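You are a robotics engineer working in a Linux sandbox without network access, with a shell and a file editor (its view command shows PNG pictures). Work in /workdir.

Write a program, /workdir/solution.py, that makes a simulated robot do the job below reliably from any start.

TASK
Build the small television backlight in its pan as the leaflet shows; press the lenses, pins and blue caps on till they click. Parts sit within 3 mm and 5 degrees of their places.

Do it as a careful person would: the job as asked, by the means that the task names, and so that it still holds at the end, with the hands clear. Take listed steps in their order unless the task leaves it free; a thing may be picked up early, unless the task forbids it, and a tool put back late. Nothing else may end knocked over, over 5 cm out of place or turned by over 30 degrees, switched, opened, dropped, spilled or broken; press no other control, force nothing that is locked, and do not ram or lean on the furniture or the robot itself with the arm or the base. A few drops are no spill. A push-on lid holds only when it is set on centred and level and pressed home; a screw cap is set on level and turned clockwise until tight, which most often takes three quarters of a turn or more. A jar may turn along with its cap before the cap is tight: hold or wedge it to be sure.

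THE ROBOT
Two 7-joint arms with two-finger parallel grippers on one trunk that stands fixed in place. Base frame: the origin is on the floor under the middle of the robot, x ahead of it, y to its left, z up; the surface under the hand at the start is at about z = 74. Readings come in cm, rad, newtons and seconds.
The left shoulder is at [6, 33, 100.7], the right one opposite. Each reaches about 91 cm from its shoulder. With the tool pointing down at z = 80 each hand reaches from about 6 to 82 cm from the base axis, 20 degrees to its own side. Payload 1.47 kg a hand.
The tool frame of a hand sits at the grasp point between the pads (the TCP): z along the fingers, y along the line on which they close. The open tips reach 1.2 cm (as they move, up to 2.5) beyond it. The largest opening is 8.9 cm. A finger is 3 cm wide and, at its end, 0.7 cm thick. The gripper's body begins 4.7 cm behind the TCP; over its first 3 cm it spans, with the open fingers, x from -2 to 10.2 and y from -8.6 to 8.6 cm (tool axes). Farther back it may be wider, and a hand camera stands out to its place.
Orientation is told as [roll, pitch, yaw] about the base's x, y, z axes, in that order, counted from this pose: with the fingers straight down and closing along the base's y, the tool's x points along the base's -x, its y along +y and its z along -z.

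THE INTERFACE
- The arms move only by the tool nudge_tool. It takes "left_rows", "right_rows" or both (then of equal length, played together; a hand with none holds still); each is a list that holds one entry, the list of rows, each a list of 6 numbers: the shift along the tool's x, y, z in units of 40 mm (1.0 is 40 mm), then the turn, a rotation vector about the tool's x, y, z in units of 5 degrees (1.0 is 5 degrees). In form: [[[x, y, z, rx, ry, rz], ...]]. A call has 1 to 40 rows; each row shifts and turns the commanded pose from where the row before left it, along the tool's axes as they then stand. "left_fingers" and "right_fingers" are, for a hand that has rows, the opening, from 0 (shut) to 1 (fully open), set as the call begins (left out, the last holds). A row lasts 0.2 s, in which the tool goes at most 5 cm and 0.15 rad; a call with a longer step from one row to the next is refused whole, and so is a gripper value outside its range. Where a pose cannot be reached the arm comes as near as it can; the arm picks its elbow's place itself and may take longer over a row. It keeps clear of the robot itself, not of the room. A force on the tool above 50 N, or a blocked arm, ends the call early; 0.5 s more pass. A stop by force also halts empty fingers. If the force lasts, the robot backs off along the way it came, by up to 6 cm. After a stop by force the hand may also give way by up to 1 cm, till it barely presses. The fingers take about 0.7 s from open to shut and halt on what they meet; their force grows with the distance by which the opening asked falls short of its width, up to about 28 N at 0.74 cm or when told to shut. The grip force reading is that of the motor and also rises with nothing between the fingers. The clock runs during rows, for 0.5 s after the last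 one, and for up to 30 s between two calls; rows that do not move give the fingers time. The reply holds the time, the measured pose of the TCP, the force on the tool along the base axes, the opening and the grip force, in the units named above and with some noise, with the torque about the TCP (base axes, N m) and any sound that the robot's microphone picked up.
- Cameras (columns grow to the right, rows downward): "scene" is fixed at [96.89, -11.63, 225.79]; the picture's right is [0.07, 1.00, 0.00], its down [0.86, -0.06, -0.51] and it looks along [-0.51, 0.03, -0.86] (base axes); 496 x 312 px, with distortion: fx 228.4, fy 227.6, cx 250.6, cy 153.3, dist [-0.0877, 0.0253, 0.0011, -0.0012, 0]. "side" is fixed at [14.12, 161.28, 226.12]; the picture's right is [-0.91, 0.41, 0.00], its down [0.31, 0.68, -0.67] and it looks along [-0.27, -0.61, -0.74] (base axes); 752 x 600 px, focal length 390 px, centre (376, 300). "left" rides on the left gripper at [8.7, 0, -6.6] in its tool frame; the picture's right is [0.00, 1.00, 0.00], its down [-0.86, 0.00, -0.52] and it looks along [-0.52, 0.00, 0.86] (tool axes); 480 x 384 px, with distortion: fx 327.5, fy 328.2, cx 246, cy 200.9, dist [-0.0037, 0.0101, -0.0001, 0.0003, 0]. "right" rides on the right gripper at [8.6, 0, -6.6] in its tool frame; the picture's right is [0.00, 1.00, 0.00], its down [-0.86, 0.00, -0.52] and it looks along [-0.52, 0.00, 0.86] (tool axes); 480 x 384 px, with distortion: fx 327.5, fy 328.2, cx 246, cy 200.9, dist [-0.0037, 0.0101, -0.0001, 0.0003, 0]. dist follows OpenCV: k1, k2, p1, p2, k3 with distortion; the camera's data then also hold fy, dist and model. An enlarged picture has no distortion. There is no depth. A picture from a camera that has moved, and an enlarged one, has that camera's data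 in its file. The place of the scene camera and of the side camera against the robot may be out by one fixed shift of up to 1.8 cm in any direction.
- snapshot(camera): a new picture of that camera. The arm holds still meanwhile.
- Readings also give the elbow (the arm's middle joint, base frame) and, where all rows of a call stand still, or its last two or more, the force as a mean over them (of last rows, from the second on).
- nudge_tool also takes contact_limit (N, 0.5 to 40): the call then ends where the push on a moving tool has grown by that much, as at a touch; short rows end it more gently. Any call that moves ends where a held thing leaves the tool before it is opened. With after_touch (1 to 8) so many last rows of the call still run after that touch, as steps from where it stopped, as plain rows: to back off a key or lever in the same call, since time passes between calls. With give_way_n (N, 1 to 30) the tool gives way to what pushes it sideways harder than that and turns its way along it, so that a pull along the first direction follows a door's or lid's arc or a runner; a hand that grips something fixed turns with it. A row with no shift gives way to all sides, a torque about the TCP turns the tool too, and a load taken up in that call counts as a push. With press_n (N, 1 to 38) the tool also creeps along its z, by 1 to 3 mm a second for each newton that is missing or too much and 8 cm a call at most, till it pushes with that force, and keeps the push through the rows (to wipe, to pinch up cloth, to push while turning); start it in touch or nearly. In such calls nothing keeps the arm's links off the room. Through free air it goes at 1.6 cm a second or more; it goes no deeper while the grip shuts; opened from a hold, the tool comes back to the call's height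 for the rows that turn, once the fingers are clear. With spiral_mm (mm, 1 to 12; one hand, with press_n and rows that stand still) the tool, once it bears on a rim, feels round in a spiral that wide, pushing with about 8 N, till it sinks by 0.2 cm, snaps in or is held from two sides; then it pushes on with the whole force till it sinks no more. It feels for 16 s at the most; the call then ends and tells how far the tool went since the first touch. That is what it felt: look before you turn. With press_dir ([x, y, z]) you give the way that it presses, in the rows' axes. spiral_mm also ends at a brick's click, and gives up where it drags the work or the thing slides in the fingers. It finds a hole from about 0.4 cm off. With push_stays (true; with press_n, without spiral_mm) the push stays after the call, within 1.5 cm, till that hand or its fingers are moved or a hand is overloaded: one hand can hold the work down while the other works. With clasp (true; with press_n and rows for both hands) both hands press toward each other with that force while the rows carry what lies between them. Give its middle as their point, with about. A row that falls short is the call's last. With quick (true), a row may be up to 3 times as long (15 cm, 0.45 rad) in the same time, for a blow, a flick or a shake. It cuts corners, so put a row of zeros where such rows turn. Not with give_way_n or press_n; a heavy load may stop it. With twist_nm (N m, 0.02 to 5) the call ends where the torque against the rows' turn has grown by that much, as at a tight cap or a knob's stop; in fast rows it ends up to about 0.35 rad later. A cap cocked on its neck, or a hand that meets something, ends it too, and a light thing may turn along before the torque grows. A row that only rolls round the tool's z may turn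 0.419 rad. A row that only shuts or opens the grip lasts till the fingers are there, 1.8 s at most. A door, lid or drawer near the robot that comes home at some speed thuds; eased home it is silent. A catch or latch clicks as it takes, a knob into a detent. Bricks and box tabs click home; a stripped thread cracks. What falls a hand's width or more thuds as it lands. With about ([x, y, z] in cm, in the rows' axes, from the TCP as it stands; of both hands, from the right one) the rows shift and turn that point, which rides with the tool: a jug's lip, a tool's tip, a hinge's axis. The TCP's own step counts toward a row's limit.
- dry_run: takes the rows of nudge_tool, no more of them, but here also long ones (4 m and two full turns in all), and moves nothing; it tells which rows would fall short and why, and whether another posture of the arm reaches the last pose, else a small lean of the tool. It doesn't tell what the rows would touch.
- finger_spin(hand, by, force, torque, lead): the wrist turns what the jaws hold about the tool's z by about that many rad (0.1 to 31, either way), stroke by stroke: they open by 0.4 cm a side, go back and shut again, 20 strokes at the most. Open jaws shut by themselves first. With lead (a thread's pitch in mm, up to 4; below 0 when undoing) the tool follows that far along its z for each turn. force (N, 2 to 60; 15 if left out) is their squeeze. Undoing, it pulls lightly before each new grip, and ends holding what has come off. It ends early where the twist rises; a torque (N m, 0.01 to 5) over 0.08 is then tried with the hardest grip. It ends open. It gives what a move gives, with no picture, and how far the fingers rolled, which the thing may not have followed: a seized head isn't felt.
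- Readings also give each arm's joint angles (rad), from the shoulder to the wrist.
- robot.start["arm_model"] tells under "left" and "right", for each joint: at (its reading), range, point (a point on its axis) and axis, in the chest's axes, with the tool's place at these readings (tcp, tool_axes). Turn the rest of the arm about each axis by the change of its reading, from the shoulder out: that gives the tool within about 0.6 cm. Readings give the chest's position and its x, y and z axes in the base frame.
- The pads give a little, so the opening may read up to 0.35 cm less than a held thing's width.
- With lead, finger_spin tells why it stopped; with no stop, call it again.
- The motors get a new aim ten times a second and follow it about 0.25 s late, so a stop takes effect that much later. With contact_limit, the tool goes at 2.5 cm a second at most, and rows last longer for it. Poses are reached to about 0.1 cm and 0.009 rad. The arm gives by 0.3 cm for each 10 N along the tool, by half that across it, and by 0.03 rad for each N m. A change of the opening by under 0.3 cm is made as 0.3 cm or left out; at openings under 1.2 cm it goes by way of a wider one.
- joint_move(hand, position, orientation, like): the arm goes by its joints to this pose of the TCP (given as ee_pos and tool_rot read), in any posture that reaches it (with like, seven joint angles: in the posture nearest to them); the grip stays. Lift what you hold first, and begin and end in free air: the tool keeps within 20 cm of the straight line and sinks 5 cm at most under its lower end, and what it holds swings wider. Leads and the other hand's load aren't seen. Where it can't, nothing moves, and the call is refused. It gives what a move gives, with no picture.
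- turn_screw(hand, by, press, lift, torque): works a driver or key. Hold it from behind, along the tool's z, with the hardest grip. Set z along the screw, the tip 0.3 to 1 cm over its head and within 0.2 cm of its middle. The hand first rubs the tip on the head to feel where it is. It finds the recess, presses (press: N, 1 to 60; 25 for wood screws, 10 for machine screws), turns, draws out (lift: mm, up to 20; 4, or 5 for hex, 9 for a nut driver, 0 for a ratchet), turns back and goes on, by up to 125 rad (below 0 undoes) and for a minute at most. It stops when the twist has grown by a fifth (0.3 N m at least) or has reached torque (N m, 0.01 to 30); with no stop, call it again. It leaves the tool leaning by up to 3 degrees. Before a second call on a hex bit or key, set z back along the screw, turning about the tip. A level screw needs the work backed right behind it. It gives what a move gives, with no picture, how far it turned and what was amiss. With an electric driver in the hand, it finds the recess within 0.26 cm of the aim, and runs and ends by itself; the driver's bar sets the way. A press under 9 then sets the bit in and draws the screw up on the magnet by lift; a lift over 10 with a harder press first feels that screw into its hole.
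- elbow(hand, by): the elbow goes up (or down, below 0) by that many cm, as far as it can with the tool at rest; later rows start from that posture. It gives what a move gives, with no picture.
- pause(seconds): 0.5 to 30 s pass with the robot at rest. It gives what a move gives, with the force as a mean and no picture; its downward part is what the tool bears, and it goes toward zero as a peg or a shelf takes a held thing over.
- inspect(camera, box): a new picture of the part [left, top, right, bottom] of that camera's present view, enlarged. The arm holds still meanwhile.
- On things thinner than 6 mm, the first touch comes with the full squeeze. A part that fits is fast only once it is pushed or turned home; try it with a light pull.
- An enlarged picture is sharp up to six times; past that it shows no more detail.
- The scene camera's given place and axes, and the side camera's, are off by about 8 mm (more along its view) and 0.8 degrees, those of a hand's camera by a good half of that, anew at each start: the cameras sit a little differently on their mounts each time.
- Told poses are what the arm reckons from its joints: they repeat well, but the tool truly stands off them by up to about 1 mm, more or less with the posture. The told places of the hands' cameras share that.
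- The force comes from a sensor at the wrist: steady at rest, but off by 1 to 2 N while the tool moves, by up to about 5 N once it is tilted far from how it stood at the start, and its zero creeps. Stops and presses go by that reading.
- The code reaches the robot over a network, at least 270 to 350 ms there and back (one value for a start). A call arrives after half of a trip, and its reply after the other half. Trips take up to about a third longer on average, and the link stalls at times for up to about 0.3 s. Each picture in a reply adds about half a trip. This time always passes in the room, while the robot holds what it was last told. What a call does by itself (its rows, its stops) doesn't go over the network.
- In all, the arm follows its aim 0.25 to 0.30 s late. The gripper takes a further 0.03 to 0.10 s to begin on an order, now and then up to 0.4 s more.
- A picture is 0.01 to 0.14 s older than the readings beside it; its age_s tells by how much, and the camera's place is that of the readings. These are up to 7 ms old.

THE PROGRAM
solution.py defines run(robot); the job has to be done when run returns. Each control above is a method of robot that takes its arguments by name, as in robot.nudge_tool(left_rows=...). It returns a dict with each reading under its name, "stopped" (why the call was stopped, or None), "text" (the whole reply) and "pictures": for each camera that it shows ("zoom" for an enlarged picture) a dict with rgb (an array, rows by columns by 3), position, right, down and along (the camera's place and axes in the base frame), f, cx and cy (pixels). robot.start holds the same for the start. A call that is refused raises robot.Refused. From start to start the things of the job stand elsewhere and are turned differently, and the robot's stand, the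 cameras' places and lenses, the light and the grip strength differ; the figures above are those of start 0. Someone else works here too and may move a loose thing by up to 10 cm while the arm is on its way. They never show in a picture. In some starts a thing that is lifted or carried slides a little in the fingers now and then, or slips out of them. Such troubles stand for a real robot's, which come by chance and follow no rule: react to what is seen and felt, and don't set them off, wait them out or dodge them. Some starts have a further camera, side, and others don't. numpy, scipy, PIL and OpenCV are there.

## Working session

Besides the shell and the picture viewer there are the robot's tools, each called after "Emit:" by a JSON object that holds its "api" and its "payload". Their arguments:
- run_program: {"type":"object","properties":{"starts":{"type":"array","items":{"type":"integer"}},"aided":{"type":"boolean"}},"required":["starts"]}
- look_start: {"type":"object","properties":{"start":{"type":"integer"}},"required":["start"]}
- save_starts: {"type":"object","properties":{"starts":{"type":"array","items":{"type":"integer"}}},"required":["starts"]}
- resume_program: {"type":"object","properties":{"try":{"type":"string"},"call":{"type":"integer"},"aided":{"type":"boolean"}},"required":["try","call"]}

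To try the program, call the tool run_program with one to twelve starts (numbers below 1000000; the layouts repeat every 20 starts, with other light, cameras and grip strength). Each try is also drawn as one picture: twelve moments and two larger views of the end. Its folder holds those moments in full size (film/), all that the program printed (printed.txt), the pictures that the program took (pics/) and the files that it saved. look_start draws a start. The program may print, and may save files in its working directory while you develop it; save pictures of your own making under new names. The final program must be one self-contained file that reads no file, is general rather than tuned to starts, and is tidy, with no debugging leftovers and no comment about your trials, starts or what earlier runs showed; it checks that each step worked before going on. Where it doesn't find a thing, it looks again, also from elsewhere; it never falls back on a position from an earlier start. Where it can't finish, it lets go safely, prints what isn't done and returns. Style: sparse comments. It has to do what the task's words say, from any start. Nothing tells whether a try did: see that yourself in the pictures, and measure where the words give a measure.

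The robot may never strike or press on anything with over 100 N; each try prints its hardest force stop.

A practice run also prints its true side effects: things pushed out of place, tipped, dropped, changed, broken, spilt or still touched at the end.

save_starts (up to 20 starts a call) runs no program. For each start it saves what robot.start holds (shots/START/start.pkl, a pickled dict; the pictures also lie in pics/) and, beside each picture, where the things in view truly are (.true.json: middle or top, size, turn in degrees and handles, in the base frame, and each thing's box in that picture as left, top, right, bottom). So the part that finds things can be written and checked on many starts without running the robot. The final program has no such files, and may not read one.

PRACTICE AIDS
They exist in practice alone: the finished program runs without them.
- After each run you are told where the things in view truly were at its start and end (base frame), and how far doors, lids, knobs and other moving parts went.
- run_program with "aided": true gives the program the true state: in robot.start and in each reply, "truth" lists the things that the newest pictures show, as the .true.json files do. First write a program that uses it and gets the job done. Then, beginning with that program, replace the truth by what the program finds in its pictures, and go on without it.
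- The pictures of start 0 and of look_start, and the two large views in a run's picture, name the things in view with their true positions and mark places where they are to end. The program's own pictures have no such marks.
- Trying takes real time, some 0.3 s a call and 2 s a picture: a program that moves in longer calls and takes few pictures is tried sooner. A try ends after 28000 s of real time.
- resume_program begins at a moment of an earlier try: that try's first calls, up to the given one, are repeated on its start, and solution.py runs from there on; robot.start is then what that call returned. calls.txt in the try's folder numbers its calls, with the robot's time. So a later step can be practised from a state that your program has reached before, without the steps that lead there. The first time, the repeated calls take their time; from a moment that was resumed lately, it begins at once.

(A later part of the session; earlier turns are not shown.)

View /workdir/pics/m.png

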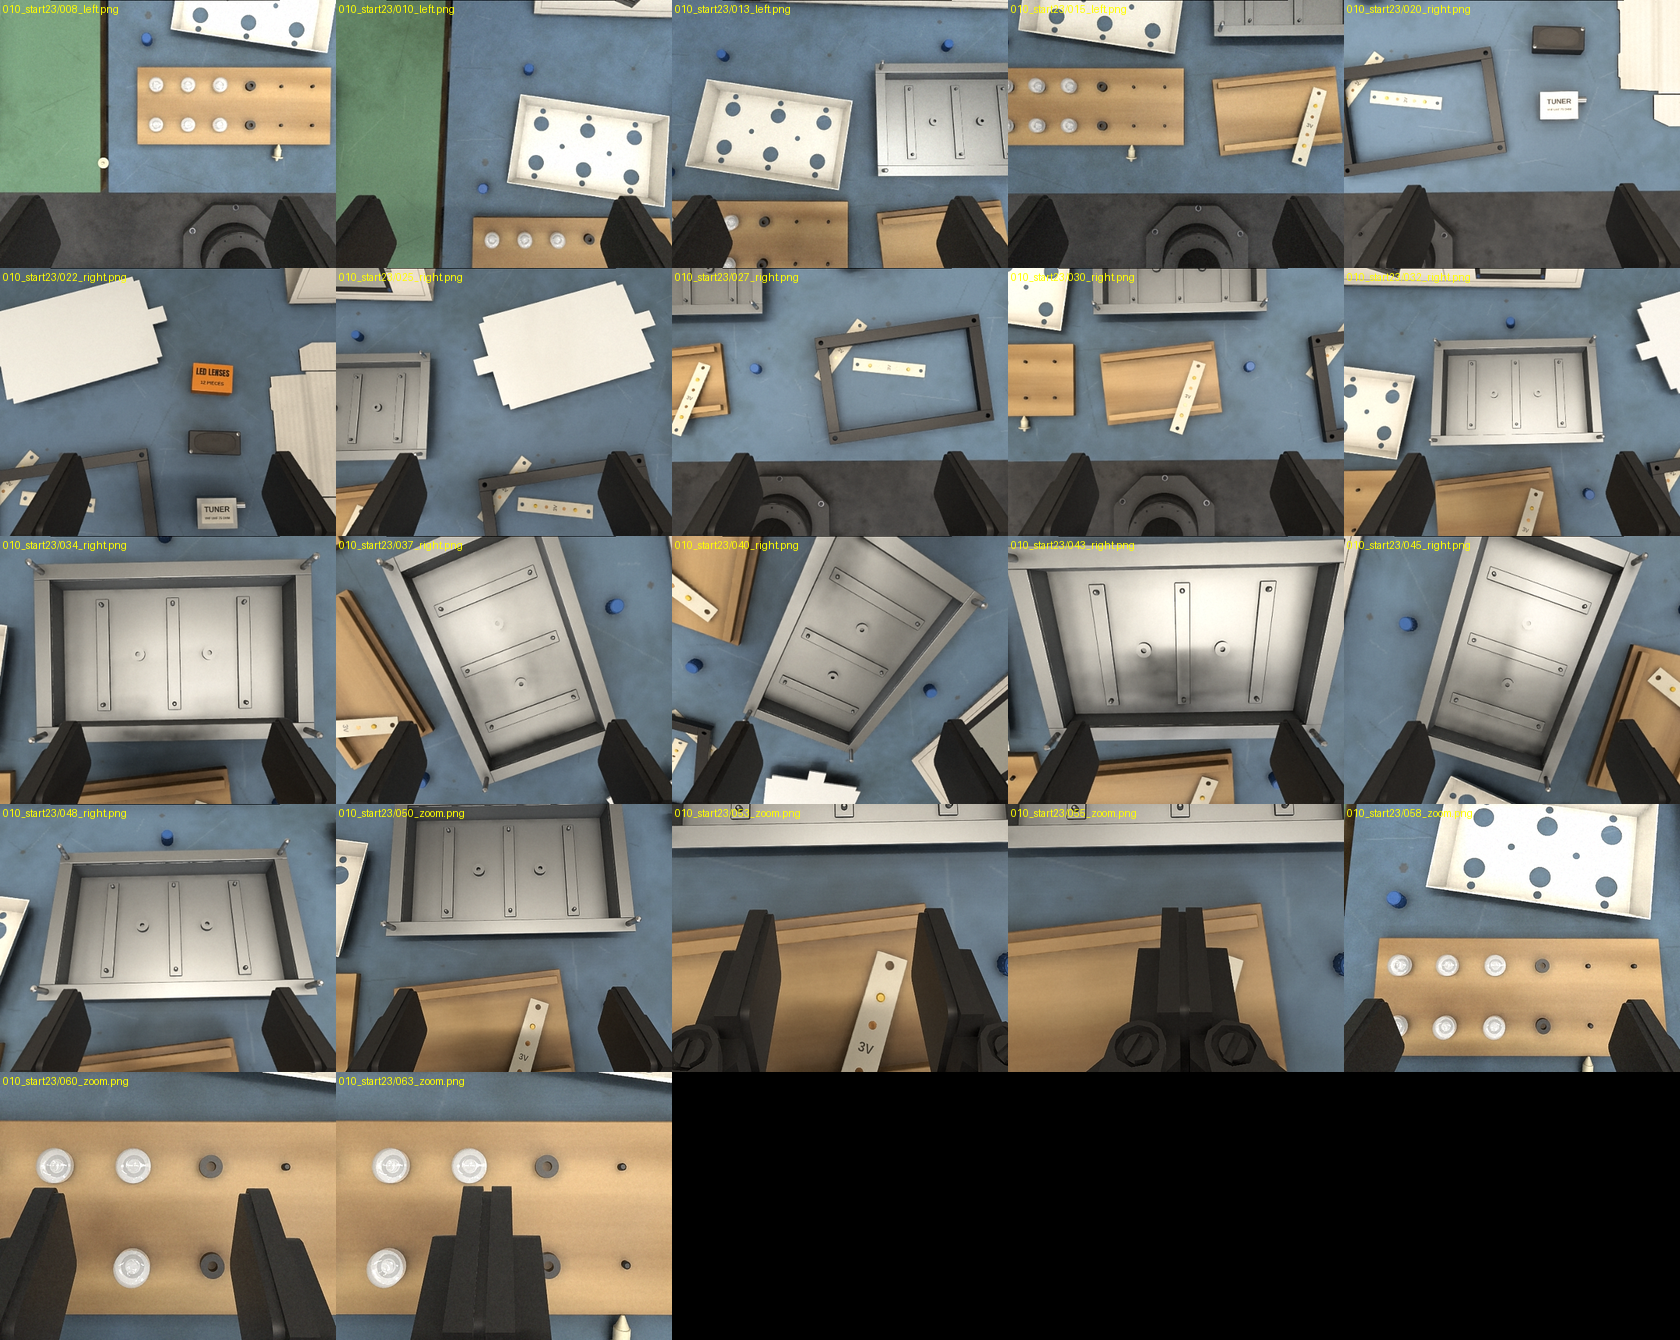

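Emit:
{"api": "run_program", "payload": {"starts": [24,25,26,27,28,29,30,31], "aided": true}}

```text
start 24: the program ran to its end; ended at 92 s after 49 calls; force stops 0; side effects: none; picture: runs/011_start24/film.png
truly, at the start (base frame, cm): small backlight pan middle [71.3, -10.1, 76.3], turned -85.0 degrees; short light strip middle [66.7, 21.6, 75.6], turned 145.0 degrees; short light strip middle [59.9, -37.2, 74.7], turned 133.0 degrees; short light strip middle [52.7, -24.2, 74.6], turned 96.0 degrees; small white reflector middle [71.8, 17.5, 74.9], turned -87.0 degrees; small diffuser middle [81.3, -36.9, 76.1], turned -89.0 degrees; black panel frame middle [57.9, -42.4, 74.4], turned -78.0 degrees; round lens middle [53.6, 24.5, 75.8], turned -90.0 degrees; round lens middle [53.6, 20.5, 75.8], turned -90.0 degrees; round lens middle [53.6, 16.5, 75.8], turned -90.0 degrees; round lens middle [58.6, 24.5, 75.8], turned -90.0 degrees; round lens middle [58.6, 20.5, 75.8], turned -90.0 degrees; round lens middle [58.6, 16.5, 75.8], turned -90.0 degrees; support pin middle [84.6, -1.6, 74.5], turned -90.0 degrees; support pin middle [48.8, 6.7, 74.5], turned 113.0 degrees; blue push cap middle [84.0, 13.6, 74.6], turned 170.0 degrees
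truly, at the end (base frame, cm): small backlight pan middle [71.3, -10.1, 76.3], turned -85.0 degrees; short light strip middle [66.7, 21.6, 75.6], turned 145.0 degrees; short light strip middle [52.7, -24.2, 74.6], turned 96.0 degrees; small white reflector middle [71.8, 17.5, 74.9], turned -87.0 degrees; small diffuser middle [81.3, -36.9, 76.1], turned -89.0 degrees; black panel frame middle [57.9, -42.4, 74.4], turned -78.0 degrees; round lens middle [53.6, 24.5, 75.8], turned -90.0 degrees; round lens middle [53.6, 20.5, 75.8], turned -90.0 degrees; round lens middle [53.6, 16.5, 75.8], turned -90.0 degrees; round lens middle [58.6, 24.5, 75.8], turned -90.0 degrees; round lens middle [58.6, 20.5, 75.8], turned -90.0 degrees; round lens middle [58.6, 16.5, 75.8], turned -90.0 degrees; support pin middle [48.8, 6.7, 74.5], turned 113.0 degrees; blue push cap middle [64.7, 4.6, 74.6], turned -15.0 degrees; blue push cap middle [49.0, 19.7, 74.6], turned -117.0 degrees; peg board middle [56.1, 14.5, 74.8], turned -90.0 degrees

start 25: the program ran to its end; ended at 93 s after 49 calls; force stops 0; side effects: none; picture: runs/011_start25/film.png
truly, at the start (base frame, cm): small backlight pan middle [71.8, -12.1, 76.3], turned -98.0 degrees; short light strip middle [57.1, -34.1, 74.2], turned -9.0 degrees; short light strip middle [47.5, -32.5, 74.2], turned 179.0 degrees; short light strip middle [70.4, 13.5, 75.4], turned -79.0 degrees; small white reflector middle [73.5, 17.4, 74.9], turned -85.0 degrees; small diffuser middle [74.5, -42.9, 76.1], turned -86.0 degrees; black panel frame middle [55.8, -38.3, 74.4], turned -92.0 degrees; round lens middle [53.6, 24.5, 75.8], turned -90.0 degrees; round lens middle [53.6, 20.5, 75.8], turned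 -90.0 degrees; round lens middle [53.6, 16.5, 75.8], turned -90.0 degrees; round lens middle [58.6, 24.5, 75.8], turned -90.0 degrees; round lens middle [58.6, 20.5, 75.8], turned -90.0 degrees; round lens middle [58.6, 16.5, 75.8], turned -90.0 degrees; support pin middle [50.0, 2.7, 74.5], turned 83.0 degrees; support pin middle [48.0, 25.0, 74.5], turned -129.0 degrees; blue push cap middle [63.8, 18.0, 74.6], turned 173.0 degrees
truly, at the end (base frame, cm): small backlight pan middle [71.8, -12.1, 76.3], turned -98.0 degrees; short light strip middle [57.1, -34.1, 74.2], turned -9.0 degrees; short light strip middle [47.5, -32.5, 74.2], turned 179.0 degrees; short light strip middle [70.4, 13.5, 75.4], turned -79.0 degrees; small white reflector middle [73.5, 17.4, 74.9], turned -85.0 degrees; small diffuser middle [74.5, -42.9, 76.1], turned -86.0 degrees; black panel frame middle [55.8, -38.3, 74.4], turned -92.0 degrees; round lens middle [53.6, 24.5, 75.8], turned -90.0 degrees; round lens middle [53.6, 20.5, 75.8], turned -90.0 degrees; round lens middle [53.6, 16.5, 75.8], turned -90.0 degrees; round lens middle [58.6, 24.5, 75.8], turned -90.0 degrees; round lens middle [58.6, 20.5, 75.8], turned -90.0 degrees; round lens middle [58.6, 16.5, 75.8], turned -90.0 degrees; support pin middle [50.0, 2.7, 74.5], turned 83.0 degrees; support pin middle [48.0, 25.0, 74.5], turned -129.0 degrees; blue push cap middle [63.8, 18.0, 74.6], turned 173.0 degrees

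start 26: the program ran to its end; ended at 100 s after 49 calls; force stops 0; side effects: none; picture: runs/011_start26/film.png
truly, at the start (base frame, cm): small backlight pan middle [69.5, -27.1, 76.3], turned 92.0 degrees; short light strip middle [50.6, -16.8, 74.6], turned -107.0 degrees; short light strip middle [76.4, -5.6, 75.9], turned -45.0 degrees; short light strip middle [47.5, -37.9, 74.2], turned -171.0 degrees; small white reflector middle [73.2, 3.2, 74.9], turned -95.0 degrees; small diffuser middle [74.6, -54.5, 76.1], turned -90.0 degrees; black panel frame middle [57.0, -59.2, 74.4], turned -75.0 degrees; round lens middle [53.6, 9.5, 75.8], turned -90.0 degrees; round lens middle [53.6, 5.5, 75.8], turned -90.0 degrees; round lens middle [53.6, 1.5, 75.8], turned -90.0 degrees; round lens middle [58.6, 9.5, 75.8], turned -90.0 degrees; round lens middle [58.6, 5.5, 75.8], turned -90.0 degrees; round lens middle [58.6, 1.5, 75.8], turned -90.0 degrees; support pin middle [67.1, -13.0, 74.5], turned -114.0 degrees; support pin middle [64.7, -12.0, 74.5], turned 168.0 degrees; blue push cap middle [47.8, -7.8, 74.6], turned -58.0 degrees
truly, at the end (base frame, cm): small backlight pan middle [69.5, -27.1, 76.3], turned 92.0 degrees; short light strip middle [50.6, -16.8, 74.6], turned -107.0 degrees; short light strip middle [76.4, -5.6, 75.9], turned -45.0 degrees; short light strip middle [47.5, -37.9, 74.2], turned -171.0 degrees; small white reflector middle [73.2, 3.2, 74.9], turned -95.0 degrees; small diffuser middle [74.6, -54.5, 76.1], turned -90.0 degrees; black panel frame middle [57.0, -59.2, 74.4], turned -75.0 degrees; round lens middle [53.6, 9.5, 75.8], turned -90.0 degrees; round lens middle [53.6, 5.5, 75.8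], turned -90.0 degrees; round lens middle [53.6, 1.5, 75.8], turned -90.0 degrees; round lens middle [58.6, 9.5, 75.8], turned -90.0 degrees; round lens middle [58.6, 5.5, 75.8], turned -90.0 degrees; round lens middle [58.6, 1.5, 75.8], turned -90.0 degrees; support pin middle [67.1, -13.0, 74.5], turned -114.0 degrees; support pin middle [64.7, -12.0, 74.5], turned 168.0 degrees; blue push cap middle [47.8, -7.8, 74.6], turned -58.0 degrees

start 27: the program ran to its end; ended at 93 s after 49 calls; force stops 0; side effects: none; picture: runs/011_start27/film.png
truly, at the start (base frame, cm): small backlight pan middle [68.7, -27.8, 76.3], turned -89.0 degrees; short light strip middle [70.4, -10.3, 74.2], turned -63.0 degrees; short light strip middle [52.3, -39.1, 75.0], turned 3.0 degrees; short light strip middle [54.3, -55.2, 74.2], turned 10.0 degrees; small white reflector middle [88.1, 5.5, 74.9], turned -179.0 degrees; small diffuser middle [74.3, -57.7, 76.1], turned -97.0 degrees; black panel frame middle [55.5, -53.2, 74.4], turned -86.0 degrees; round lens middle [53.6, 9.5, 75.8], turned -90.0 degrees; round lens middle [53.6, 5.5, 75.8], turned -90.0 degrees; round lens middle [53.6, 1.5, 75.8], turned -90.0 degrees; round lens middle [58.6, 9.5, 75.8], turned -90.0 degrees; round lens middle [58.6, 5.5, 75.8], turned -90.0 degrees; round lens middle [58.6, 1.5, 75.8], turned -90.0 degrees; support pin middle [46.8, -14.4, 74.5], turned 65.0 degrees; support pin middle [70.3, 2.4, 74.5], turned 157.0 degrees; blue push cap middle [50.1, -8.2, 74.6], turned 134.0 degrees
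truly, at the end (base frame, cm): small backlight pan middle [68.7, -27.8, 76.3], turned -89.0 degrees; short light strip middle [70.4, -10.3, 74.2], turned -63.0 degrees; short light strip middle [52.3, -39.1, 75.0], turned 3.0 degrees; short light strip middle [54.3, -55.2, 74.2], turned 10.0 degrees; small white reflector middle [88.1, 5.5, 74.9], turned -179.0 degrees; small diffuser middle [74.3, -57.7, 76.1], turned -97.0 degrees; black panel frame middle [55.5, -53.2, 74.4], turned -86.0 degrees; round lens middle [53.6, 9.5, 75.8], turned -90.0 degrees; round lens middle [53.6, 5.5, 75.8], turned -90.0 degrees; round lens middle [53.6, 1.5, 75.8], turned -90.0 degrees; round lens middle [58.6, 9.5, 75.8], turned -90.0 degrees; round lens middle [58.6, 5.5, 75.8], turned -90.0 degrees; round lens middle [58.6, 1.5, 75.8], turned -90.0 degrees; support pin middle [46.8, -14.4, 74.5], turned 65.0 degrees; support pin middle [70.3, 2.4, 74.5], turned 157.0 degrees; blue push cap middle [50.1, -8.2, 74.6], turned 134.0 degrees

start 28: the program ran to its end; ended at 97 s after 49 calls; force stops 0; side effects: none; picture: runs/011_start28/film.png
truly, at the start (base frame, cm): small backlight pan middle [74.8, -23.0, 76.3], turned -89.0 degrees; short light strip middle [63.1, -17.3, 75.4], turned 171.0 degrees; short light strip middle [67.0, -53.2, 74.7], turned -45.0 degrees; short light strip middle [65.4, -56.6, 74.6], turned 81.0 degrees; small white reflector middle [80.4, 0.7, 74.9], turned -97.0 degrees; small diffuser middle [83.7, -53.1, 76.1], turned -84.0 degrees; black panel frame middle [64.2, -53.4, 74.4], turned -84.0 degrees; round lens middle [58.6, 14.5, 75.8], turned -90.0 degrees; round lens middle [58.6, 10.5, 75.8], turned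 -90.0 degrees; round lens middle [58.6, 6.5, 75.8], turned -90.0 degrees; round lens middle [63.6, 14.5, 75.8], turned -90.0 degrees; round lens middle [63.6, 10.5, 75.8], turned -90.0 degrees; round lens middle [63.6, 6.5, 75.8], turned -90.0 degrees; support pin middle [75.6, 18.7, 74.5], turned -178.0 degrees; support pin middle [70.5, 12.0, 74.5], turned -78.0 degrees; blue push cap middle [52.5, -9.4, 74.6], turned 132.0 degrees
truly, at the end (base frame, cm): small backlight pan middle [74.8, -23.0, 76.3], turned -89.0 degrees; short light strip middle [63.1, -17.3, 75.4], turned 171.0 degrees; short light strip middle [67.0, -53.2, 74.7], turned -45.0 degrees; short light strip middle [65.4, -56.6, 74.6], turned 81.0 degrees; small white reflector middle [80.4, 0.7, 74.9], turned -97.0 degrees; small diffuser middle [83.7, -53.1, 76.1], turned -84.0 degrees; black panel frame middle [64.2, -53.4, 74.4], turned -84.0 degrees; round lens middle [58.6, 14.5, 75.8], turned -90.0 degrees; round lens middle [58.6, 10.5, 75.8], turned -90.0 degrees; round lens middle [58.6, 6.5, 75.8], turned -90.0 degrees; round lens middle [63.6, 14.5, 75.8], turned -90.0 degrees; round lens middle [63.6, 10.5, 75.8], turned -90.0 degrees; round lens middle [63.6, 6.5, 75.8], turned -90.0 degrees; support pin middle [70.5, 12.0, 74.5], turned -78.0 degrees; blue push cap middle [52.5, -9.4, 74.6], turned 132.0 degrees; blue push cap middle [70.1, 8.2, 74.6], turned 97.0 degrees

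start 29: the program ran to its end; ended at 91 s after 49 calls; force stops 0; side effects: none; picture: runs/011_start29/film.png
truly, at the start (base frame, cm): small backlight pan middle [69.6, -13.2, 76.3], turned -92.0 degrees; short light strip middle [50.0, 2.5, 74.8], turned -108.0 degrees; short light strip middle [56.7, -40.8, 74.2], turned 111.0 degrees; short light strip middle [55.6, -37.2, 74.2], turned 136.0 degrees; small white reflector middle [75.8, 13.8, 74.9], turned -101.0 degrees; small diffuser middle [74.7, -40.1, 76.1], turned -95.0 degrees; black panel frame middle [56.4, -43.2, 74.5], turned -95.0 degrees; round lens middle [53.6, 24.5, 75.8], turned -90.0 degrees; round lens middle [53.6, 20.5, 75.8], turned -90.0 degrees; round lens middle [53.6, 16.5, 75.8], turned -90.0 degrees; round lens middle [58.6, 24.5, 75.8], turned -90.0 degrees; round lens middle [58.6, 20.5, 75.8], turned -90.0 degrees; round lens middle [58.6, 16.5, 75.8], turned -90.0 degrees; support pin middle [66.7, -0.2, 74.5], turned -88.0 degrees; support pin middle [56.4, 10.4, 75.3], turned -88.0 degrees; blue push cap middle [81.2, -3.8, 74.6], turned 101.0 degrees
truly, at the end (base frame, cm): small backlight pan middle [69.6, -13.2, 76.3], turned -92.0 degrees; short light strip middle [50.0, 2.5, 74.8], turned -108.0 degrees; short light strip middle [56.7, -40.8, 74.2], turned 111.0 degrees; short light strip middle [55.6, -37.2, 74.2], turned 136.0 degrees; small white reflector middle [75.8, 13.8, 74.9], turned -101.0 degrees; small diffuser middle [74.7, -40.1, 76.1], turned -95.0 degrees; black panel frame middle [56.4, -43.2, 74.5], turned -95.0 degrees; round lens middle [53.6, 24.5, 75.8], turned -90.0 degrees; round lens middle [53.6, 20.5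, 75.8], turned -90.0 degrees; round lens middle [53.6, 16.5, 75.8], turned -90.0 degrees; round lens middle [58.6, 24.5, 75.8], turned -90.0 degrees; round lens middle [58.6, 20.5, 75.8], turned -90.0 degrees; round lens middle [58.6, 16.5, 75.8], turned -90.0 degrees; support pin middle [66.7, -0.2, 74.5], turned -88.0 degrees; support pin middle [56.4, 10.4, 75.3], turned -88.0 degrees; blue push cap middle [47.3, 15.7, 74.6], turned -69.0 degrees

start 30: the program ran to its end; ended at 93 s after 49 calls; force stops 0; side effects: none; picture: runs/011_start30/film.png
truly, at the start (base frame, cm): small backlight pan middle [73.0, -12.3, 76.3], turned -86.0 degrees; short light strip middle [51.9, -33.3, 74.7], turned 122.0 degrees; short light strip middle [49.7, -24.9, 74.8], turned -109.0 degrees; short light strip middle [59.5, -44.0, 75.1], turned 171.0 degrees; small white reflector middle [77.9, 24.5, 74.9], turned -130.0 degrees; small diffuser middle [77.5, -40.9, 76.1], turned -89.0 degrees; black panel frame middle [54.2, -37.2, 74.4], turned -92.0 degrees; round lens middle [54.6, 25.5, 75.8], turned -84.0 degrees; round lens middle [55.0, 21.5, 75.8], turned -84.0 degrees; round lens middle [55.4, 17.5, 75.8], turned -84.0 degrees; round lens middle [59.6, 26.0, 75.8], turned -84.0 degrees; round lens middle [60.0, 22.0, 75.8], turned -84.0 degrees; round lens middle [60.4, 18.0, 75.8], turned -84.0 degrees; support pin middle [76.7, 5.0, 74.5], turned 87.0 degrees; support pin middle [50.6, 13.3, 74.5], turned -52.0 degrees; blue push cap middle [67.3, 6.4, 74.6], turned -123.0 degrees
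truly, at the end (base frame, cm): small backlight pan middle [73.0, -12.3, 76.3], turned -86.0 degrees; short light strip middle [51.9, -33.3, 74.7], turned 122.0 degrees; short light strip middle [49.7, -24.9, 74.8], turned -109.0 degrees; short light strip middle [59.5, -44.0, 75.1], turned 171.0 degrees; small white reflector middle [77.9, 24.5, 74.9], turned -130.0 degrees; small diffuser middle [77.5, -40.9, 76.1], turned -89.0 degrees; black panel frame middle [54.2, -37.2, 74.4], turned -92.0 degrees; round lens middle [54.6, 25.5, 75.8], turned -84.0 degrees; round lens middle [55.0, 21.5, 75.8], turned -84.0 degrees; round lens middle [55.4, 17.5, 75.8], turned -84.0 degrees; round lens middle [59.6, 26.0, 75.8], turned -84.0 degrees; round lens middle [60.0, 22.0, 75.8], turned -84.0 degrees; round lens middle [60.4, 18.0, 75.8], turned -84.0 degrees; support pin middle [76.7, 5.0, 74.5], turned 87.0 degrees; support pin middle [50.6, 13.3, 74.5], turned -52.0 degrees; blue push cap middle [67.3, 6.4, 74.6], turned -123.0 degrees

start 31: the program ran to its end; ended at 93 s after 49 calls; force stops 0; side effects: none; picture: runs/011_start31/film.png
truly, at the start (base frame, cm): small backlight pan middle [66.1, -11.5, 76.3], turned -91.0 degrees; short light strip middle [58.6, 4.1, 74.8], turned -75.0 degrees; short light strip middle [73.7, 8.4, 75.2], turned 48.0 degrees; short light strip middle [58.6, 5.5, 74.8], turned -77.0 degrees; small white reflector middle [71.2, 17.0, 74.9], turned -2.0 degrees; small diffuser middle [70.2, -40.1, 76.1], turned -96.0 degrees; black panel frame middle [50.0, -41.7, 74.4], turned -96.0 degrees; round lens middle [48.6, 24.5, 75.8], turned -90.0 degrees; round lens middle [48.6, 20.5, 75.8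], turned -90.0 degrees; round lens middle [48.6, 16.5, 75.8], turned -90.0 degrees; round lens middle [53.6, 24.5, 75.8], turned -90.0 degrees; round lens middle [53.6, 20.5, 75.8], turned -90.0 degrees; round lens middle [53.6, 16.5, 75.8], turned -90.0 degrees; support pin middle [41.2, 5.1, 74.5], turned 134.0 degrees; support pin middle [81.3, -4.3, 74.5], turned -63.0 degrees; blue push cap middle [42.8, 10.6, 74.6], turned 11.0 degrees
truly, at the end (base frame, cm): small backlight pan middle [66.1, -11.5, 76.3], turned -91.0 degrees; short light strip middle [58.6, 4.1, 74.8], turned -75.0 degrees; short light strip middle [73.7, 8.4, 75.2], turned 48.0 degrees; short light strip middle [58.6, 5.5, 74.8], turned -77.0 degrees; small white reflector middle [71.2, 17.0, 74.9], turned -2.0 degrees; small diffuser middle [70.2, -40.1, 76.1], turned -96.0 degrees; black panel frame middle [50.0, -41.7, 74.4], turned -96.0 degrees; round lens middle [48.6, 24.5, 75.8], turned -90.0 degrees; round lens middle [48.6, 20.5, 75.8], turned -90.0 degrees; round lens middle [48.6, 16.5, 75.8], turned -90.0 degrees; round lens middle [53.6, 24.5, 75.8], turned -90.0 degrees; round lens middle [53.6, 20.5, 75.8], turned -90.0 degrees; round lens middle [53.6, 16.5, 75.8], turned -90.0 degrees; support pin middle [41.2, 5.1, 74.5], turned 134.0 degrees; blue push cap middle [42.8, 10.6, 74.6], turned 11.0 degrees; blue push cap middle [43.7, 12.0, 74.6], turned -32.0 degrees
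```

Emit:
{"api": "run_program", "payload": {"starts": [32,33,34,35,36,37,38,39], "aided": true}}

```text
start 32: the program ran to its end; ended at 94 s after 49 calls; force stops 0; side effects: none; picture: runs/012_start32/film.png
truly, at the start (base frame, cm): small backlight pan middle [70.1, -11.0, 76.3], turned -90.0 degrees; short light strip middle [56.4, -26.4, 74.2], turned 118.0 degrees; short light strip middle [57.2, -0.2, 75.4], turned -166.0 degrees; short light strip middle [52.6, -8.1, 75.5], turned -42.0 degrees; small white reflector middle [86.1, 22.2, 74.9], turned 177.0 degrees; small diffuser middle [76.2, -38.3, 76.1], turned -86.0 degrees; black panel frame middle [55.6, -44.6, 74.4], turned 81.0 degrees; round lens middle [53.6, 24.5, 75.8], turned -90.0 degrees; round lens middle [53.6, 20.5, 75.8], turned -90.0 degrees; round lens middle [53.6, 16.5, 75.8], turned -90.0 degrees; round lens middle [58.6, 24.5, 75.8], turned -90.0 degrees; round lens middle [58.6, 20.5, 75.8], turned -90.0 degrees; round lens middle [58.6, 16.5, 75.8], turned -90.0 degrees; support pin middle [72.6, 9.0, 74.5], turned -83.0 degrees; support pin middle [46.9, 16.2, 74.5], turned -162.0 degrees; blue push cap middle [47.6, 13.2, 74.6], turned -52.0 degrees
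truly, at the end (base frame, cm): small backlight pan middle [70.1, -11.0, 76.3], turned -90.0 degrees; short light strip middle [56.4, -26.4, 74.2], turned 118.0 degrees; short light strip middle [57.2, -0.2, 75.4], turned -166.0 degrees; short light strip middle [52.6, -8.1, 75.5], turned -42.0 degrees; small white reflector middle [86.1, 22.2, 74.9], turned 177.0 degrees; small diffuser middle [76.2, -38.3, 76.1], turned -86.0 degrees; black panel frame middle [55.6, -44.6, 74.4], turned 81.0 degrees; round lens middle [53.6, 24.5, 75.8], turned -90.0 degrees; round lens middle [53.6, 20.5, 75.8], turned -90.0 degrees; round lens middle [53.6, 16.5, 75.8], turned -90.0 degrees; round lens middle [58.6, 24.5, 75.8], turned -90.0 degrees; round lens middle [58.6, 20.5, 75.8], turned -90.0 degrees; round lens middle [58.6, 16.5, 75.8], turned -90.0 degrees; support pin middle [46.9, 16.2, 74.5], turned -162.0 degrees; blue push cap middle [47.6, 13.2, 74.6], turned -52.0 degrees; blue push cap middle [66.9, 23.9, 74.6], turned -140.0 degrees

start 33: the program ran to its end; ended at 97 s after 49 calls; force stops 0; side effects: none; picture: runs/012_start33/film.png
truly, at the start (base frame, cm): small backlight pan middle [74.8, -17.7, 76.3], turned -93.0 degrees; short light strip middle [52.2, 12.9, 74.2], turned -179.0 degrees; short light strip middle [59.8, -19.1, 75.0], turned 176.0 degrees; short light strip middle [63.9, -40.0, 75.1], turned -132.0 degrees; small white reflector middle [78.8, 17.4, 74.9], turned -91.0 degrees; small diffuser middle [80.2, -45.4, 76.1], turned -94.0 degrees; black panel frame middle [61.9, -50.5, 74.4], turned 90.0 degrees; round lens middle [58.6, 19.5, 75.8], turned -90.0 degrees; round lens middle [58.6, 15.5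, 75.8], turned -90.0 degrees; round lens middle [58.6, 11.5, 75.8], turned -90.0 degrees; round lens middle [63.6, 19.5, 75.8], turned -90.0 degrees; round lens middle [63.6, 15.5, 75.8], turned -90.0 degrees; round lens middle [63.6, 11.5, 75.8], turned -90.0 degrees; support pin middle [72.3, 22.2, 74.5], turned 33.0 degrees; support pin middle [69.3, 15.4, 74.5], turned 110.0 degrees; blue push cap middle [63.4, -27.3, 74.6], turned -155.0 degrees
truly, at the end (base frame, cm): small backlight pan middle [74.8, -17.7, 76.3], turned -93.0 degrees; short light strip middle [52.2, 12.9, 74.2], turned -179.0 degrees; short light strip middle [59.8, -19.1, 75.0], turned 176.0 degrees; short light strip middle [63.9, -40.0, 75.1], turned -132.0 degrees; small white reflector middle [78.8, 17.4, 74.9], turned -91.0 degrees; small diffuser middle [80.2, -45.4, 76.1], turned -94.0 degrees; black panel frame middle [61.9, -50.5, 74.4], turned 90.0 degrees; round lens middle [58.6, 19.5, 75.8], turned -90.0 degrees; round lens middle [58.6, 15.5, 75.8], turned -90.0 degrees; round lens middle [58.6, 11.5, 75.8], turned -90.0 degrees; round lens middle [63.6, 19.5, 75.8], turned -90.0 degrees; round lens middle [63.6, 15.5, 75.8], turned -90.0 degrees; round lens middle [63.6, 11.5, 75.8], turned -90.0 degrees; support pin middle [72.3, 22.2, 74.5], turned 33.0 degrees; support pin middle [69.3, 15.4, 74.5], turned 110.0 degrees; blue push cap middle [63.4, -27.3, 74.6], turned -155.0 degrees

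start 34: the program ran to its end; ended at 94 s after 49 calls; force stops 0; side effects: none; picture: runs/012_start34/film.png
truly, at the start (base frame, cm): small backlight pan middle [69.1, -17.8, 76.3], turned -92.0 degrees; short light strip middle [55.4, -38.8, 74.6], turned -85.0 degrees; short light strip middle [51.6, -34.9, 74.8], turned 66.0 degrees; short light strip middle [51.3, -51.8, 75.1], turned 52.0 degrees; small white reflector middle [80.5, 11.0, 74.9], turned 90.0 degrees; small diffuser middle [74.6, -44.5, 76.1], turned -90.0 degrees; black panel frame middle [56.5, -46.8, 74.4], turned -76.0 degrees; round lens middle [57.4, 18.9, 75.8], turned -88.0 degrees; round lens middle [57.6, 14.9, 75.8], turned -88.0 degrees; round lens middle [57.7, 10.9, 75.8], turned -88.0 degrees; round lens middle [62.4, 19.1, 75.8], turned -88.0 degrees; round lens middle [62.5, 15.1, 75.8], turned -88.0 degrees; round lens middle [62.7, 11.1, 75.8], turned -88.0 degrees; support pin middle [50.3, 19.3, 74.5], turned -42.0 degrees; support pin middle [53.4, 8.3, 74.5], turned 176.0 degrees; blue push cap middle [53.1, -1.4, 74.6], turned 3.0 degrees
truly, at the end (base frame, cm): small backlight pan middle [69.1, -17.8, 76.3], turned -92.0 degrees; short light strip middle [55.4, -38.8, 74.6], turned -85.0 degrees; short light strip middle [51.6, -34.9, 74.8], turned 66.0 degrees; short light strip middle [51.3, -51.8, 75.1], turned 52.0 degrees; small white reflector middle [80.5, 11.0, 74.9], turned 90.0 degrees; small diffuser middle [74.6, -44.5, 76.1], turned -90.0 degrees; black panel frame middle [56.5, -46.8, 74.4], turned -76.0 degrees; round lens middle [57.4, 18.9, 75.8], turned -88.0 degrees; round lens middle [57.6, 14.9, 75.8],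 turned -88.0 degrees; round lens middle [57.7, 10.9, 75.8], turned -88.0 degrees; round lens middle [62.4, 19.1, 75.8], turned -88.0 degrees; round lens middle [62.5, 15.1, 75.8], turned -88.0 degrees; round lens middle [62.7, 11.1, 75.8], turned -88.0 degrees; support pin middle [50.3, 19.3, 74.5], turned -42.0 degrees; support pin middle [53.4, 8.3, 74.5], turned 176.0 degrees; blue push cap middle [53.1, -1.4, 74.6], turned 3.0 degrees

start 35: the program ran to its end; ended at 97 s after 49 calls; force stops 0; side effects: none; picture: runs/012_start35/film.png
truly, at the start (base frame, cm): small backlight pan middle [65.1, -6.0, 76.3], turned -90.0 degrees; short light strip middle [57.7, 27.1, 74.6], turned -174.0 degrees; short light strip middle [45.1, -11.5, 75.4], turned -164.0 degrees; short light strip middle [55.6, -27.5, 74.2], turned -76.0 degrees; small white reflector middle [75.1, 23.5, 74.9], turned -92.0 degrees; small diffuser middle [75.7, -35.5, 76.1], turned -80.0 degrees; black panel frame middle [55.1, -32.1, 74.4], turned 90.0 degrees; round lens middle [49.2, 30.9, 75.8], turned -89.0 degrees; round lens middle [49.2, 26.9, 75.8], turned -89.0 degrees; round lens middle [49.3, 22.9, 75.8], turned -89.0 degrees; round lens middle [54.2, 31.0, 75.8], turned -89.0 degrees; round lens middle [54.2, 27.0, 75.8], turned -89.0 degrees; round lens middle [54.3, 23.0, 75.8], turned -89.0 degrees; support pin middle [69.4, 10.3, 74.5], turned 72.0 degrees; support pin middle [45.9, 6.4, 74.5], turned 10.0 degrees; blue push cap middle [73.2, 11.0, 74.6], turned 165.0 degrees
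truly, at the end (base frame, cm): small backlight pan middle [65.1, -6.0, 76.3], turned -90.0 degrees; short light strip middle [57.7, 27.1, 74.6], turned -174.0 degrees; short light strip middle [45.1, -11.5, 75.4], turned -164.0 degrees; short light strip middle [55.6, -27.5, 74.2], turned -76.0 degrees; small white reflector middle [75.1, 23.5, 74.9], turned -92.0 degrees; small diffuser middle [75.7, -35.5, 76.1], turned -80.0 degrees; black panel frame middle [55.1, -32.1, 74.4], turned 90.0 degrees; round lens middle [49.2, 30.9, 75.8], turned -89.0 degrees; round lens middle [49.2, 26.9, 75.8], turned -89.0 degrees; round lens middle [49.3, 22.9, 75.8], turned -89.0 degrees; round lens middle [54.2, 31.0, 75.8], turned -89.0 degrees; round lens middle [54.2, 27.0, 75.8], turned -89.0 degrees; round lens middle [54.3, 23.0, 75.8], turned -89.0 degrees; support pin middle [69.4, 10.3, 74.5], turned 72.0 degrees; support pin middle [45.9, 6.4, 74.5], turned 10.0 degrees; blue push cap middle [73.2, 11.0, 74.6], turned 165.0 degrees

start 36: the program ran to its end; ended at 94 s after 49 calls; force stops 0; side effects: none; picture: runs/012_start36/film.png
truly, at the start (base frame, cm): small backlight pan middle [69.2, -16.4, 76.3], turned -87.0 degrees; short light strip middle [64.2, 7.2, 74.2], turned -1.0 degrees; short light strip middle [72.5, 6.7, 74.6], turned -97.0 degrees; short light strip middle [48.8, -25.4, 74.2], turned 22.0 degrees; small white reflector middle [72.6, 10.5, 74.9], turned -90.0 degrees; small diffuser middle [75.4, -45.2, 76.1], turned -100.0 degrees; black panel frame middle [56.6, -43.5, 74.4], turned -90.0 degrees; round lens middle [53.6, 19.5, 75.8], turned -90.0 degrees; round lens middle [53.6, 15.5, 75.8],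 turned -90.0 degrees; round lens middle [53.6, 11.5, 75.8], turned -90.0 degrees; round lens middle [58.6, 19.5, 75.8], turned -90.0 degrees; round lens middle [58.6, 15.5, 75.8], turned -90.0 degrees; round lens middle [58.6, 11.5, 75.8], turned -90.0 degrees; support pin middle [48.0, 5.4, 74.5], turned -15.0 degrees; support pin middle [46.6, -6.9, 74.5], turned -162.0 degrees; blue push cap middle [81.9, 4.6, 74.6], turned 92.0 degrees
truly, at the end (base frame, cm): small backlight pan middle [69.2, -16.4, 76.3], turned -87.0 degrees; short light strip middle [64.2, 7.2, 74.2], turned -1.0 degrees; short light strip middle [72.5, 6.7, 74.6], turned -97.0 degrees; short light strip middle [48.8, -25.4, 74.2], turned 22.0 degrees; small white reflector middle [72.6, 10.5, 74.9], turned -90.0 degrees; small diffuser middle [75.4, -45.2, 76.1], turned -100.0 degrees; black panel frame middle [56.6, -43.5, 74.4], turned -90.0 degrees; round lens middle [53.6, 19.5, 75.8], turned -90.0 degrees; round lens middle [53.6, 15.5, 75.8], turned -90.0 degrees; round lens middle [53.6, 11.5, 75.8], turned -90.0 degrees; round lens middle [58.6, 19.5, 75.8], turned -90.0 degrees; round lens middle [58.6, 15.5, 75.8], turned -90.0 degrees; round lens middle [58.6, 11.5, 75.8], turned -90.0 degrees; support pin middle [48.0, 5.4, 74.5], turned -15.0 degrees; support pin middle [46.6, -6.9, 74.5], turned -162.0 degrees; peg board middle [56.1, 9.5, 74.8], turned -90.0 degrees

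start 37: the program ran to its end; ended at 92 s after 49 calls; force stops 0; side effects: none; picture: runs/012_start37/film.png
truly, at the start (base frame, cm): small backlight pan middle [68.6, -16.5, 76.3], turned -100.0 degrees; short light strip middle [46.9, -24.5, 75.6], turned 140.0 degrees; short light strip middle [73.9, 5.6, 74.2], turned -102.0 degrees; short light strip middle [48.5, -46.7, 74.2], turned 17.0 degrees; small white reflector middle [70.8, 15.5, 74.9], turned -4.0 degrees; small diffuser middle [69.4, -48.4, 76.1], turned -92.0 degrees; black panel frame middle [51.7, -49.8, 74.4], turned -92.0 degrees; round lens middle [48.6, 19.5, 75.8], turned -90.0 degrees; round lens middle [48.6, 15.5, 75.8], turned -90.0 degrees; round lens middle [48.6, 11.5, 75.8], turned -90.0 degrees; round lens middle [53.6, 19.5, 75.8], turned -90.0 degrees; round lens middle [53.6, 15.5, 75.8], turned -90.0 degrees; round lens middle [53.6, 11.5, 75.8], turned -90.0 degrees; support pin middle [65.6, 9.1, 74.5], turned 107.0 degrees; support pin middle [43.2, 10.7, 74.5], turned 105.0 degrees; blue push cap middle [55.2, 24.5, 74.6], turned -71.0 degrees
truly, at the end (base frame, cm): small backlight pan middle [68.6, -16.5, 76.3], turned -100.0 degrees; short light strip middle [46.9, -24.5, 75.6], turned 140.0 degrees; short light strip middle [73.9, 5.6, 74.2], turned -102.0 degrees; short light strip middle [48.5, -46.7, 74.2], turned 17.0 degrees; small white reflector middle [70.8, 15.5, 74.9], turned -4.0 degrees; small diffuser middle [69.4, -48.4, 76.1], turned -92.0 degrees; black panel frame middle [51.7, -49.8, 74.4], turned -92.0 degrees; round lens middle [48.6, 19.5, 75.8], turned -90.0 degrees; round lens middle [48.6, 15.5, 75.8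], turned -90.0 degrees; round lens middle [48.6, 11.5, 75.8], turned -90.0 degrees; round lens middle [53.6, 19.5, 75.8], turned -90.0 degrees; round lens middle [53.6, 15.5, 75.8], turned -90.0 degrees; round lens middle [53.6, 11.5, 75.8], turned -90.0 degrees; support pin middle [65.6, 9.1, 74.5], turned 107.0 degrees; support pin middle [43.2, 10.7, 74.5], turned 105.0 degrees; blue push cap middle [55.2, 24.5, 74.6], turned -71.0 degrees

start 38: the program ran to its end; ended at 93 s after 49 calls; force stops 0; side effects: none; picture: runs/012_start38/film.png
truly, at the start (base frame, cm): small backlight pan middle [69.7, -11.9, 76.3], turned -91.0 degrees; short light strip middle [47.9, -21.8, 74.2], turned 79.0 degrees; short light strip middle [54.9, -20.0, 75.5], turned -172.0 degrees; short light strip middle [46.4, -1.7, 74.2], turned 170.0 degrees; small white reflector middle [75.0, 9.1, 74.9], turned -2.0 degrees; small diffuser middle [75.1, -42.5, 76.1], turned -96.0 degrees; black panel frame middle [57.1, -43.3, 74.4], turned 108.0 degrees; round lens middle [53.6, 24.5, 75.8], turned -90.0 degrees; round lens middle [53.6, 20.5, 75.8], turned -90.0 degrees; round lens middle [53.6, 16.5, 75.8], turned -90.0 degrees; round lens middle [58.6, 24.5, 75.8], turned -90.0 degrees; round lens middle [58.6, 20.5, 75.8], turned -90.0 degrees; round lens middle [58.6, 16.5, 75.8], turned -90.0 degrees; support pin middle [54.2, 4.2, 75.3], turned 24.0 degrees; support pin middle [47.7, 30.7, 74.5], turned 113.0 degrees; blue push cap middle [47.8, 7.6, 74.6], turned -28.0 degrees
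truly, at the end (base frame, cm): small backlight pan middle [69.7, -11.9, 76.3], turned -91.0 degrees; short light strip middle [47.9, -21.8, 74.2], turned 79.0 degrees; short light strip middle [54.9, -20.0, 75.5], turned -172.0 degrees; short light strip middle [46.4, -1.7, 74.2], turned 170.0 degrees; small white reflector middle [75.0, 9.1, 74.9], turned -2.0 degrees; small diffuser middle [75.1, -42.5, 76.1], turned -96.0 degrees; black panel frame middle [57.1, -43.3, 74.4], turned 108.0 degrees; round lens middle [53.6, 24.5, 75.8], turned -90.0 degrees; round lens middle [53.6, 20.5, 75.8], turned -90.0 degrees; round lens middle [53.6, 16.5, 75.8], turned -90.0 degrees; round lens middle [58.6, 24.5, 75.8], turned -90.0 degrees; round lens middle [58.6, 20.5, 75.8], turned -90.0 degrees; round lens middle [58.6, 16.5, 75.8], turned -90.0 degrees; support pin middle [54.2, 4.2, 75.3], turned 24.0 degrees; support pin middle [47.7, 30.7, 74.5], turned 113.0 degrees; blue push cap middle [47.8, 7.6, 74.6], turned -28.0 degrees

start 39: the program ran to its end; ended at 99 s after 49 calls; force stops 0; side effects: none; picture: runs/012_start39/film.png
truly, at the start (base frame, cm): small backlight pan middle [68.3, -26.9, 76.3], turned 86.0 degrees; short light strip middle [45.3, -56.5, 75.1], turned -173.0 degrees; short light strip middle [68.5, -10.2, 75.3], turned 63.0 degrees; short light strip middle [50.5, -53.1, 74.7], turned -80.0 degrees; small white reflector middle [65.7, -2.5, 74.9], turned -88.0 degrees; small diffuser middle [75.4, -57.3, 76.1], turned -108.0 degrees; black panel frame middle [53.1, -57.4, 74.4], turned -81.0 degrees; round lens middle [48.6, 9.5, 75.8], turned -90.0 degrees; round lens middle [48.6, 5.5, 75.8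], turned -90.0 degrees; round lens middle [48.6, 1.5, 75.8], turned -90.0 degrees; round lens middle [53.6, 9.5, 75.8], turned -90.0 degrees; round lens middle [53.6, 5.5, 75.8], turned -90.0 degrees; round lens middle [53.6, 1.5, 75.8], turned -90.0 degrees; support pin middle [52.0, -15.1, 74.5], turned 166.0 degrees; support pin middle [40.8, -11.8, 74.5], turned -166.0 degrees; blue push cap middle [48.6, -10.5, 75.4], turned -44.0 degrees
truly, at the end (base frame, cm): small backlight pan middle [68.3, -26.9, 76.3], turned 86.0 degrees; short light strip middle [45.3, -56.5, 75.1], turned -173.0 degrees; short light strip middle [68.5, -10.2, 75.3], turned 63.0 degrees; small white reflector middle [65.7, -2.5, 74.9], turned -88.0 degrees; small diffuser middle [75.4, -57.3, 76.1], turned -108.0 degrees; black panel frame middle [53.1, -57.4, 74.4], turned -81.0 degrees; round lens middle [48.6, 9.5, 75.8], turned -90.0 degrees; round lens middle [48.6, 5.5, 75.8], turned -90.0 degrees; round lens middle [48.6, 1.5, 75.8], turned -90.0 degrees; round lens middle [53.6, 9.5, 75.8], turned -90.0 degrees; round lens middle [53.6, 5.5, 75.8], turned -90.0 degrees; round lens middle [53.6, 1.5, 75.8], turned -90.0 degrees; support pin middle [52.0, -15.1, 74.5], turned 166.0 degrees; support pin middle [40.8, -11.8, 74.5], turned -166.0 degrees; blue push cap middle [48.6, -10.5, 75.4], turned -44.0 degrees; blue push cap middle [66.7, 10.9, 74.6], turned 135.0 degrees
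```

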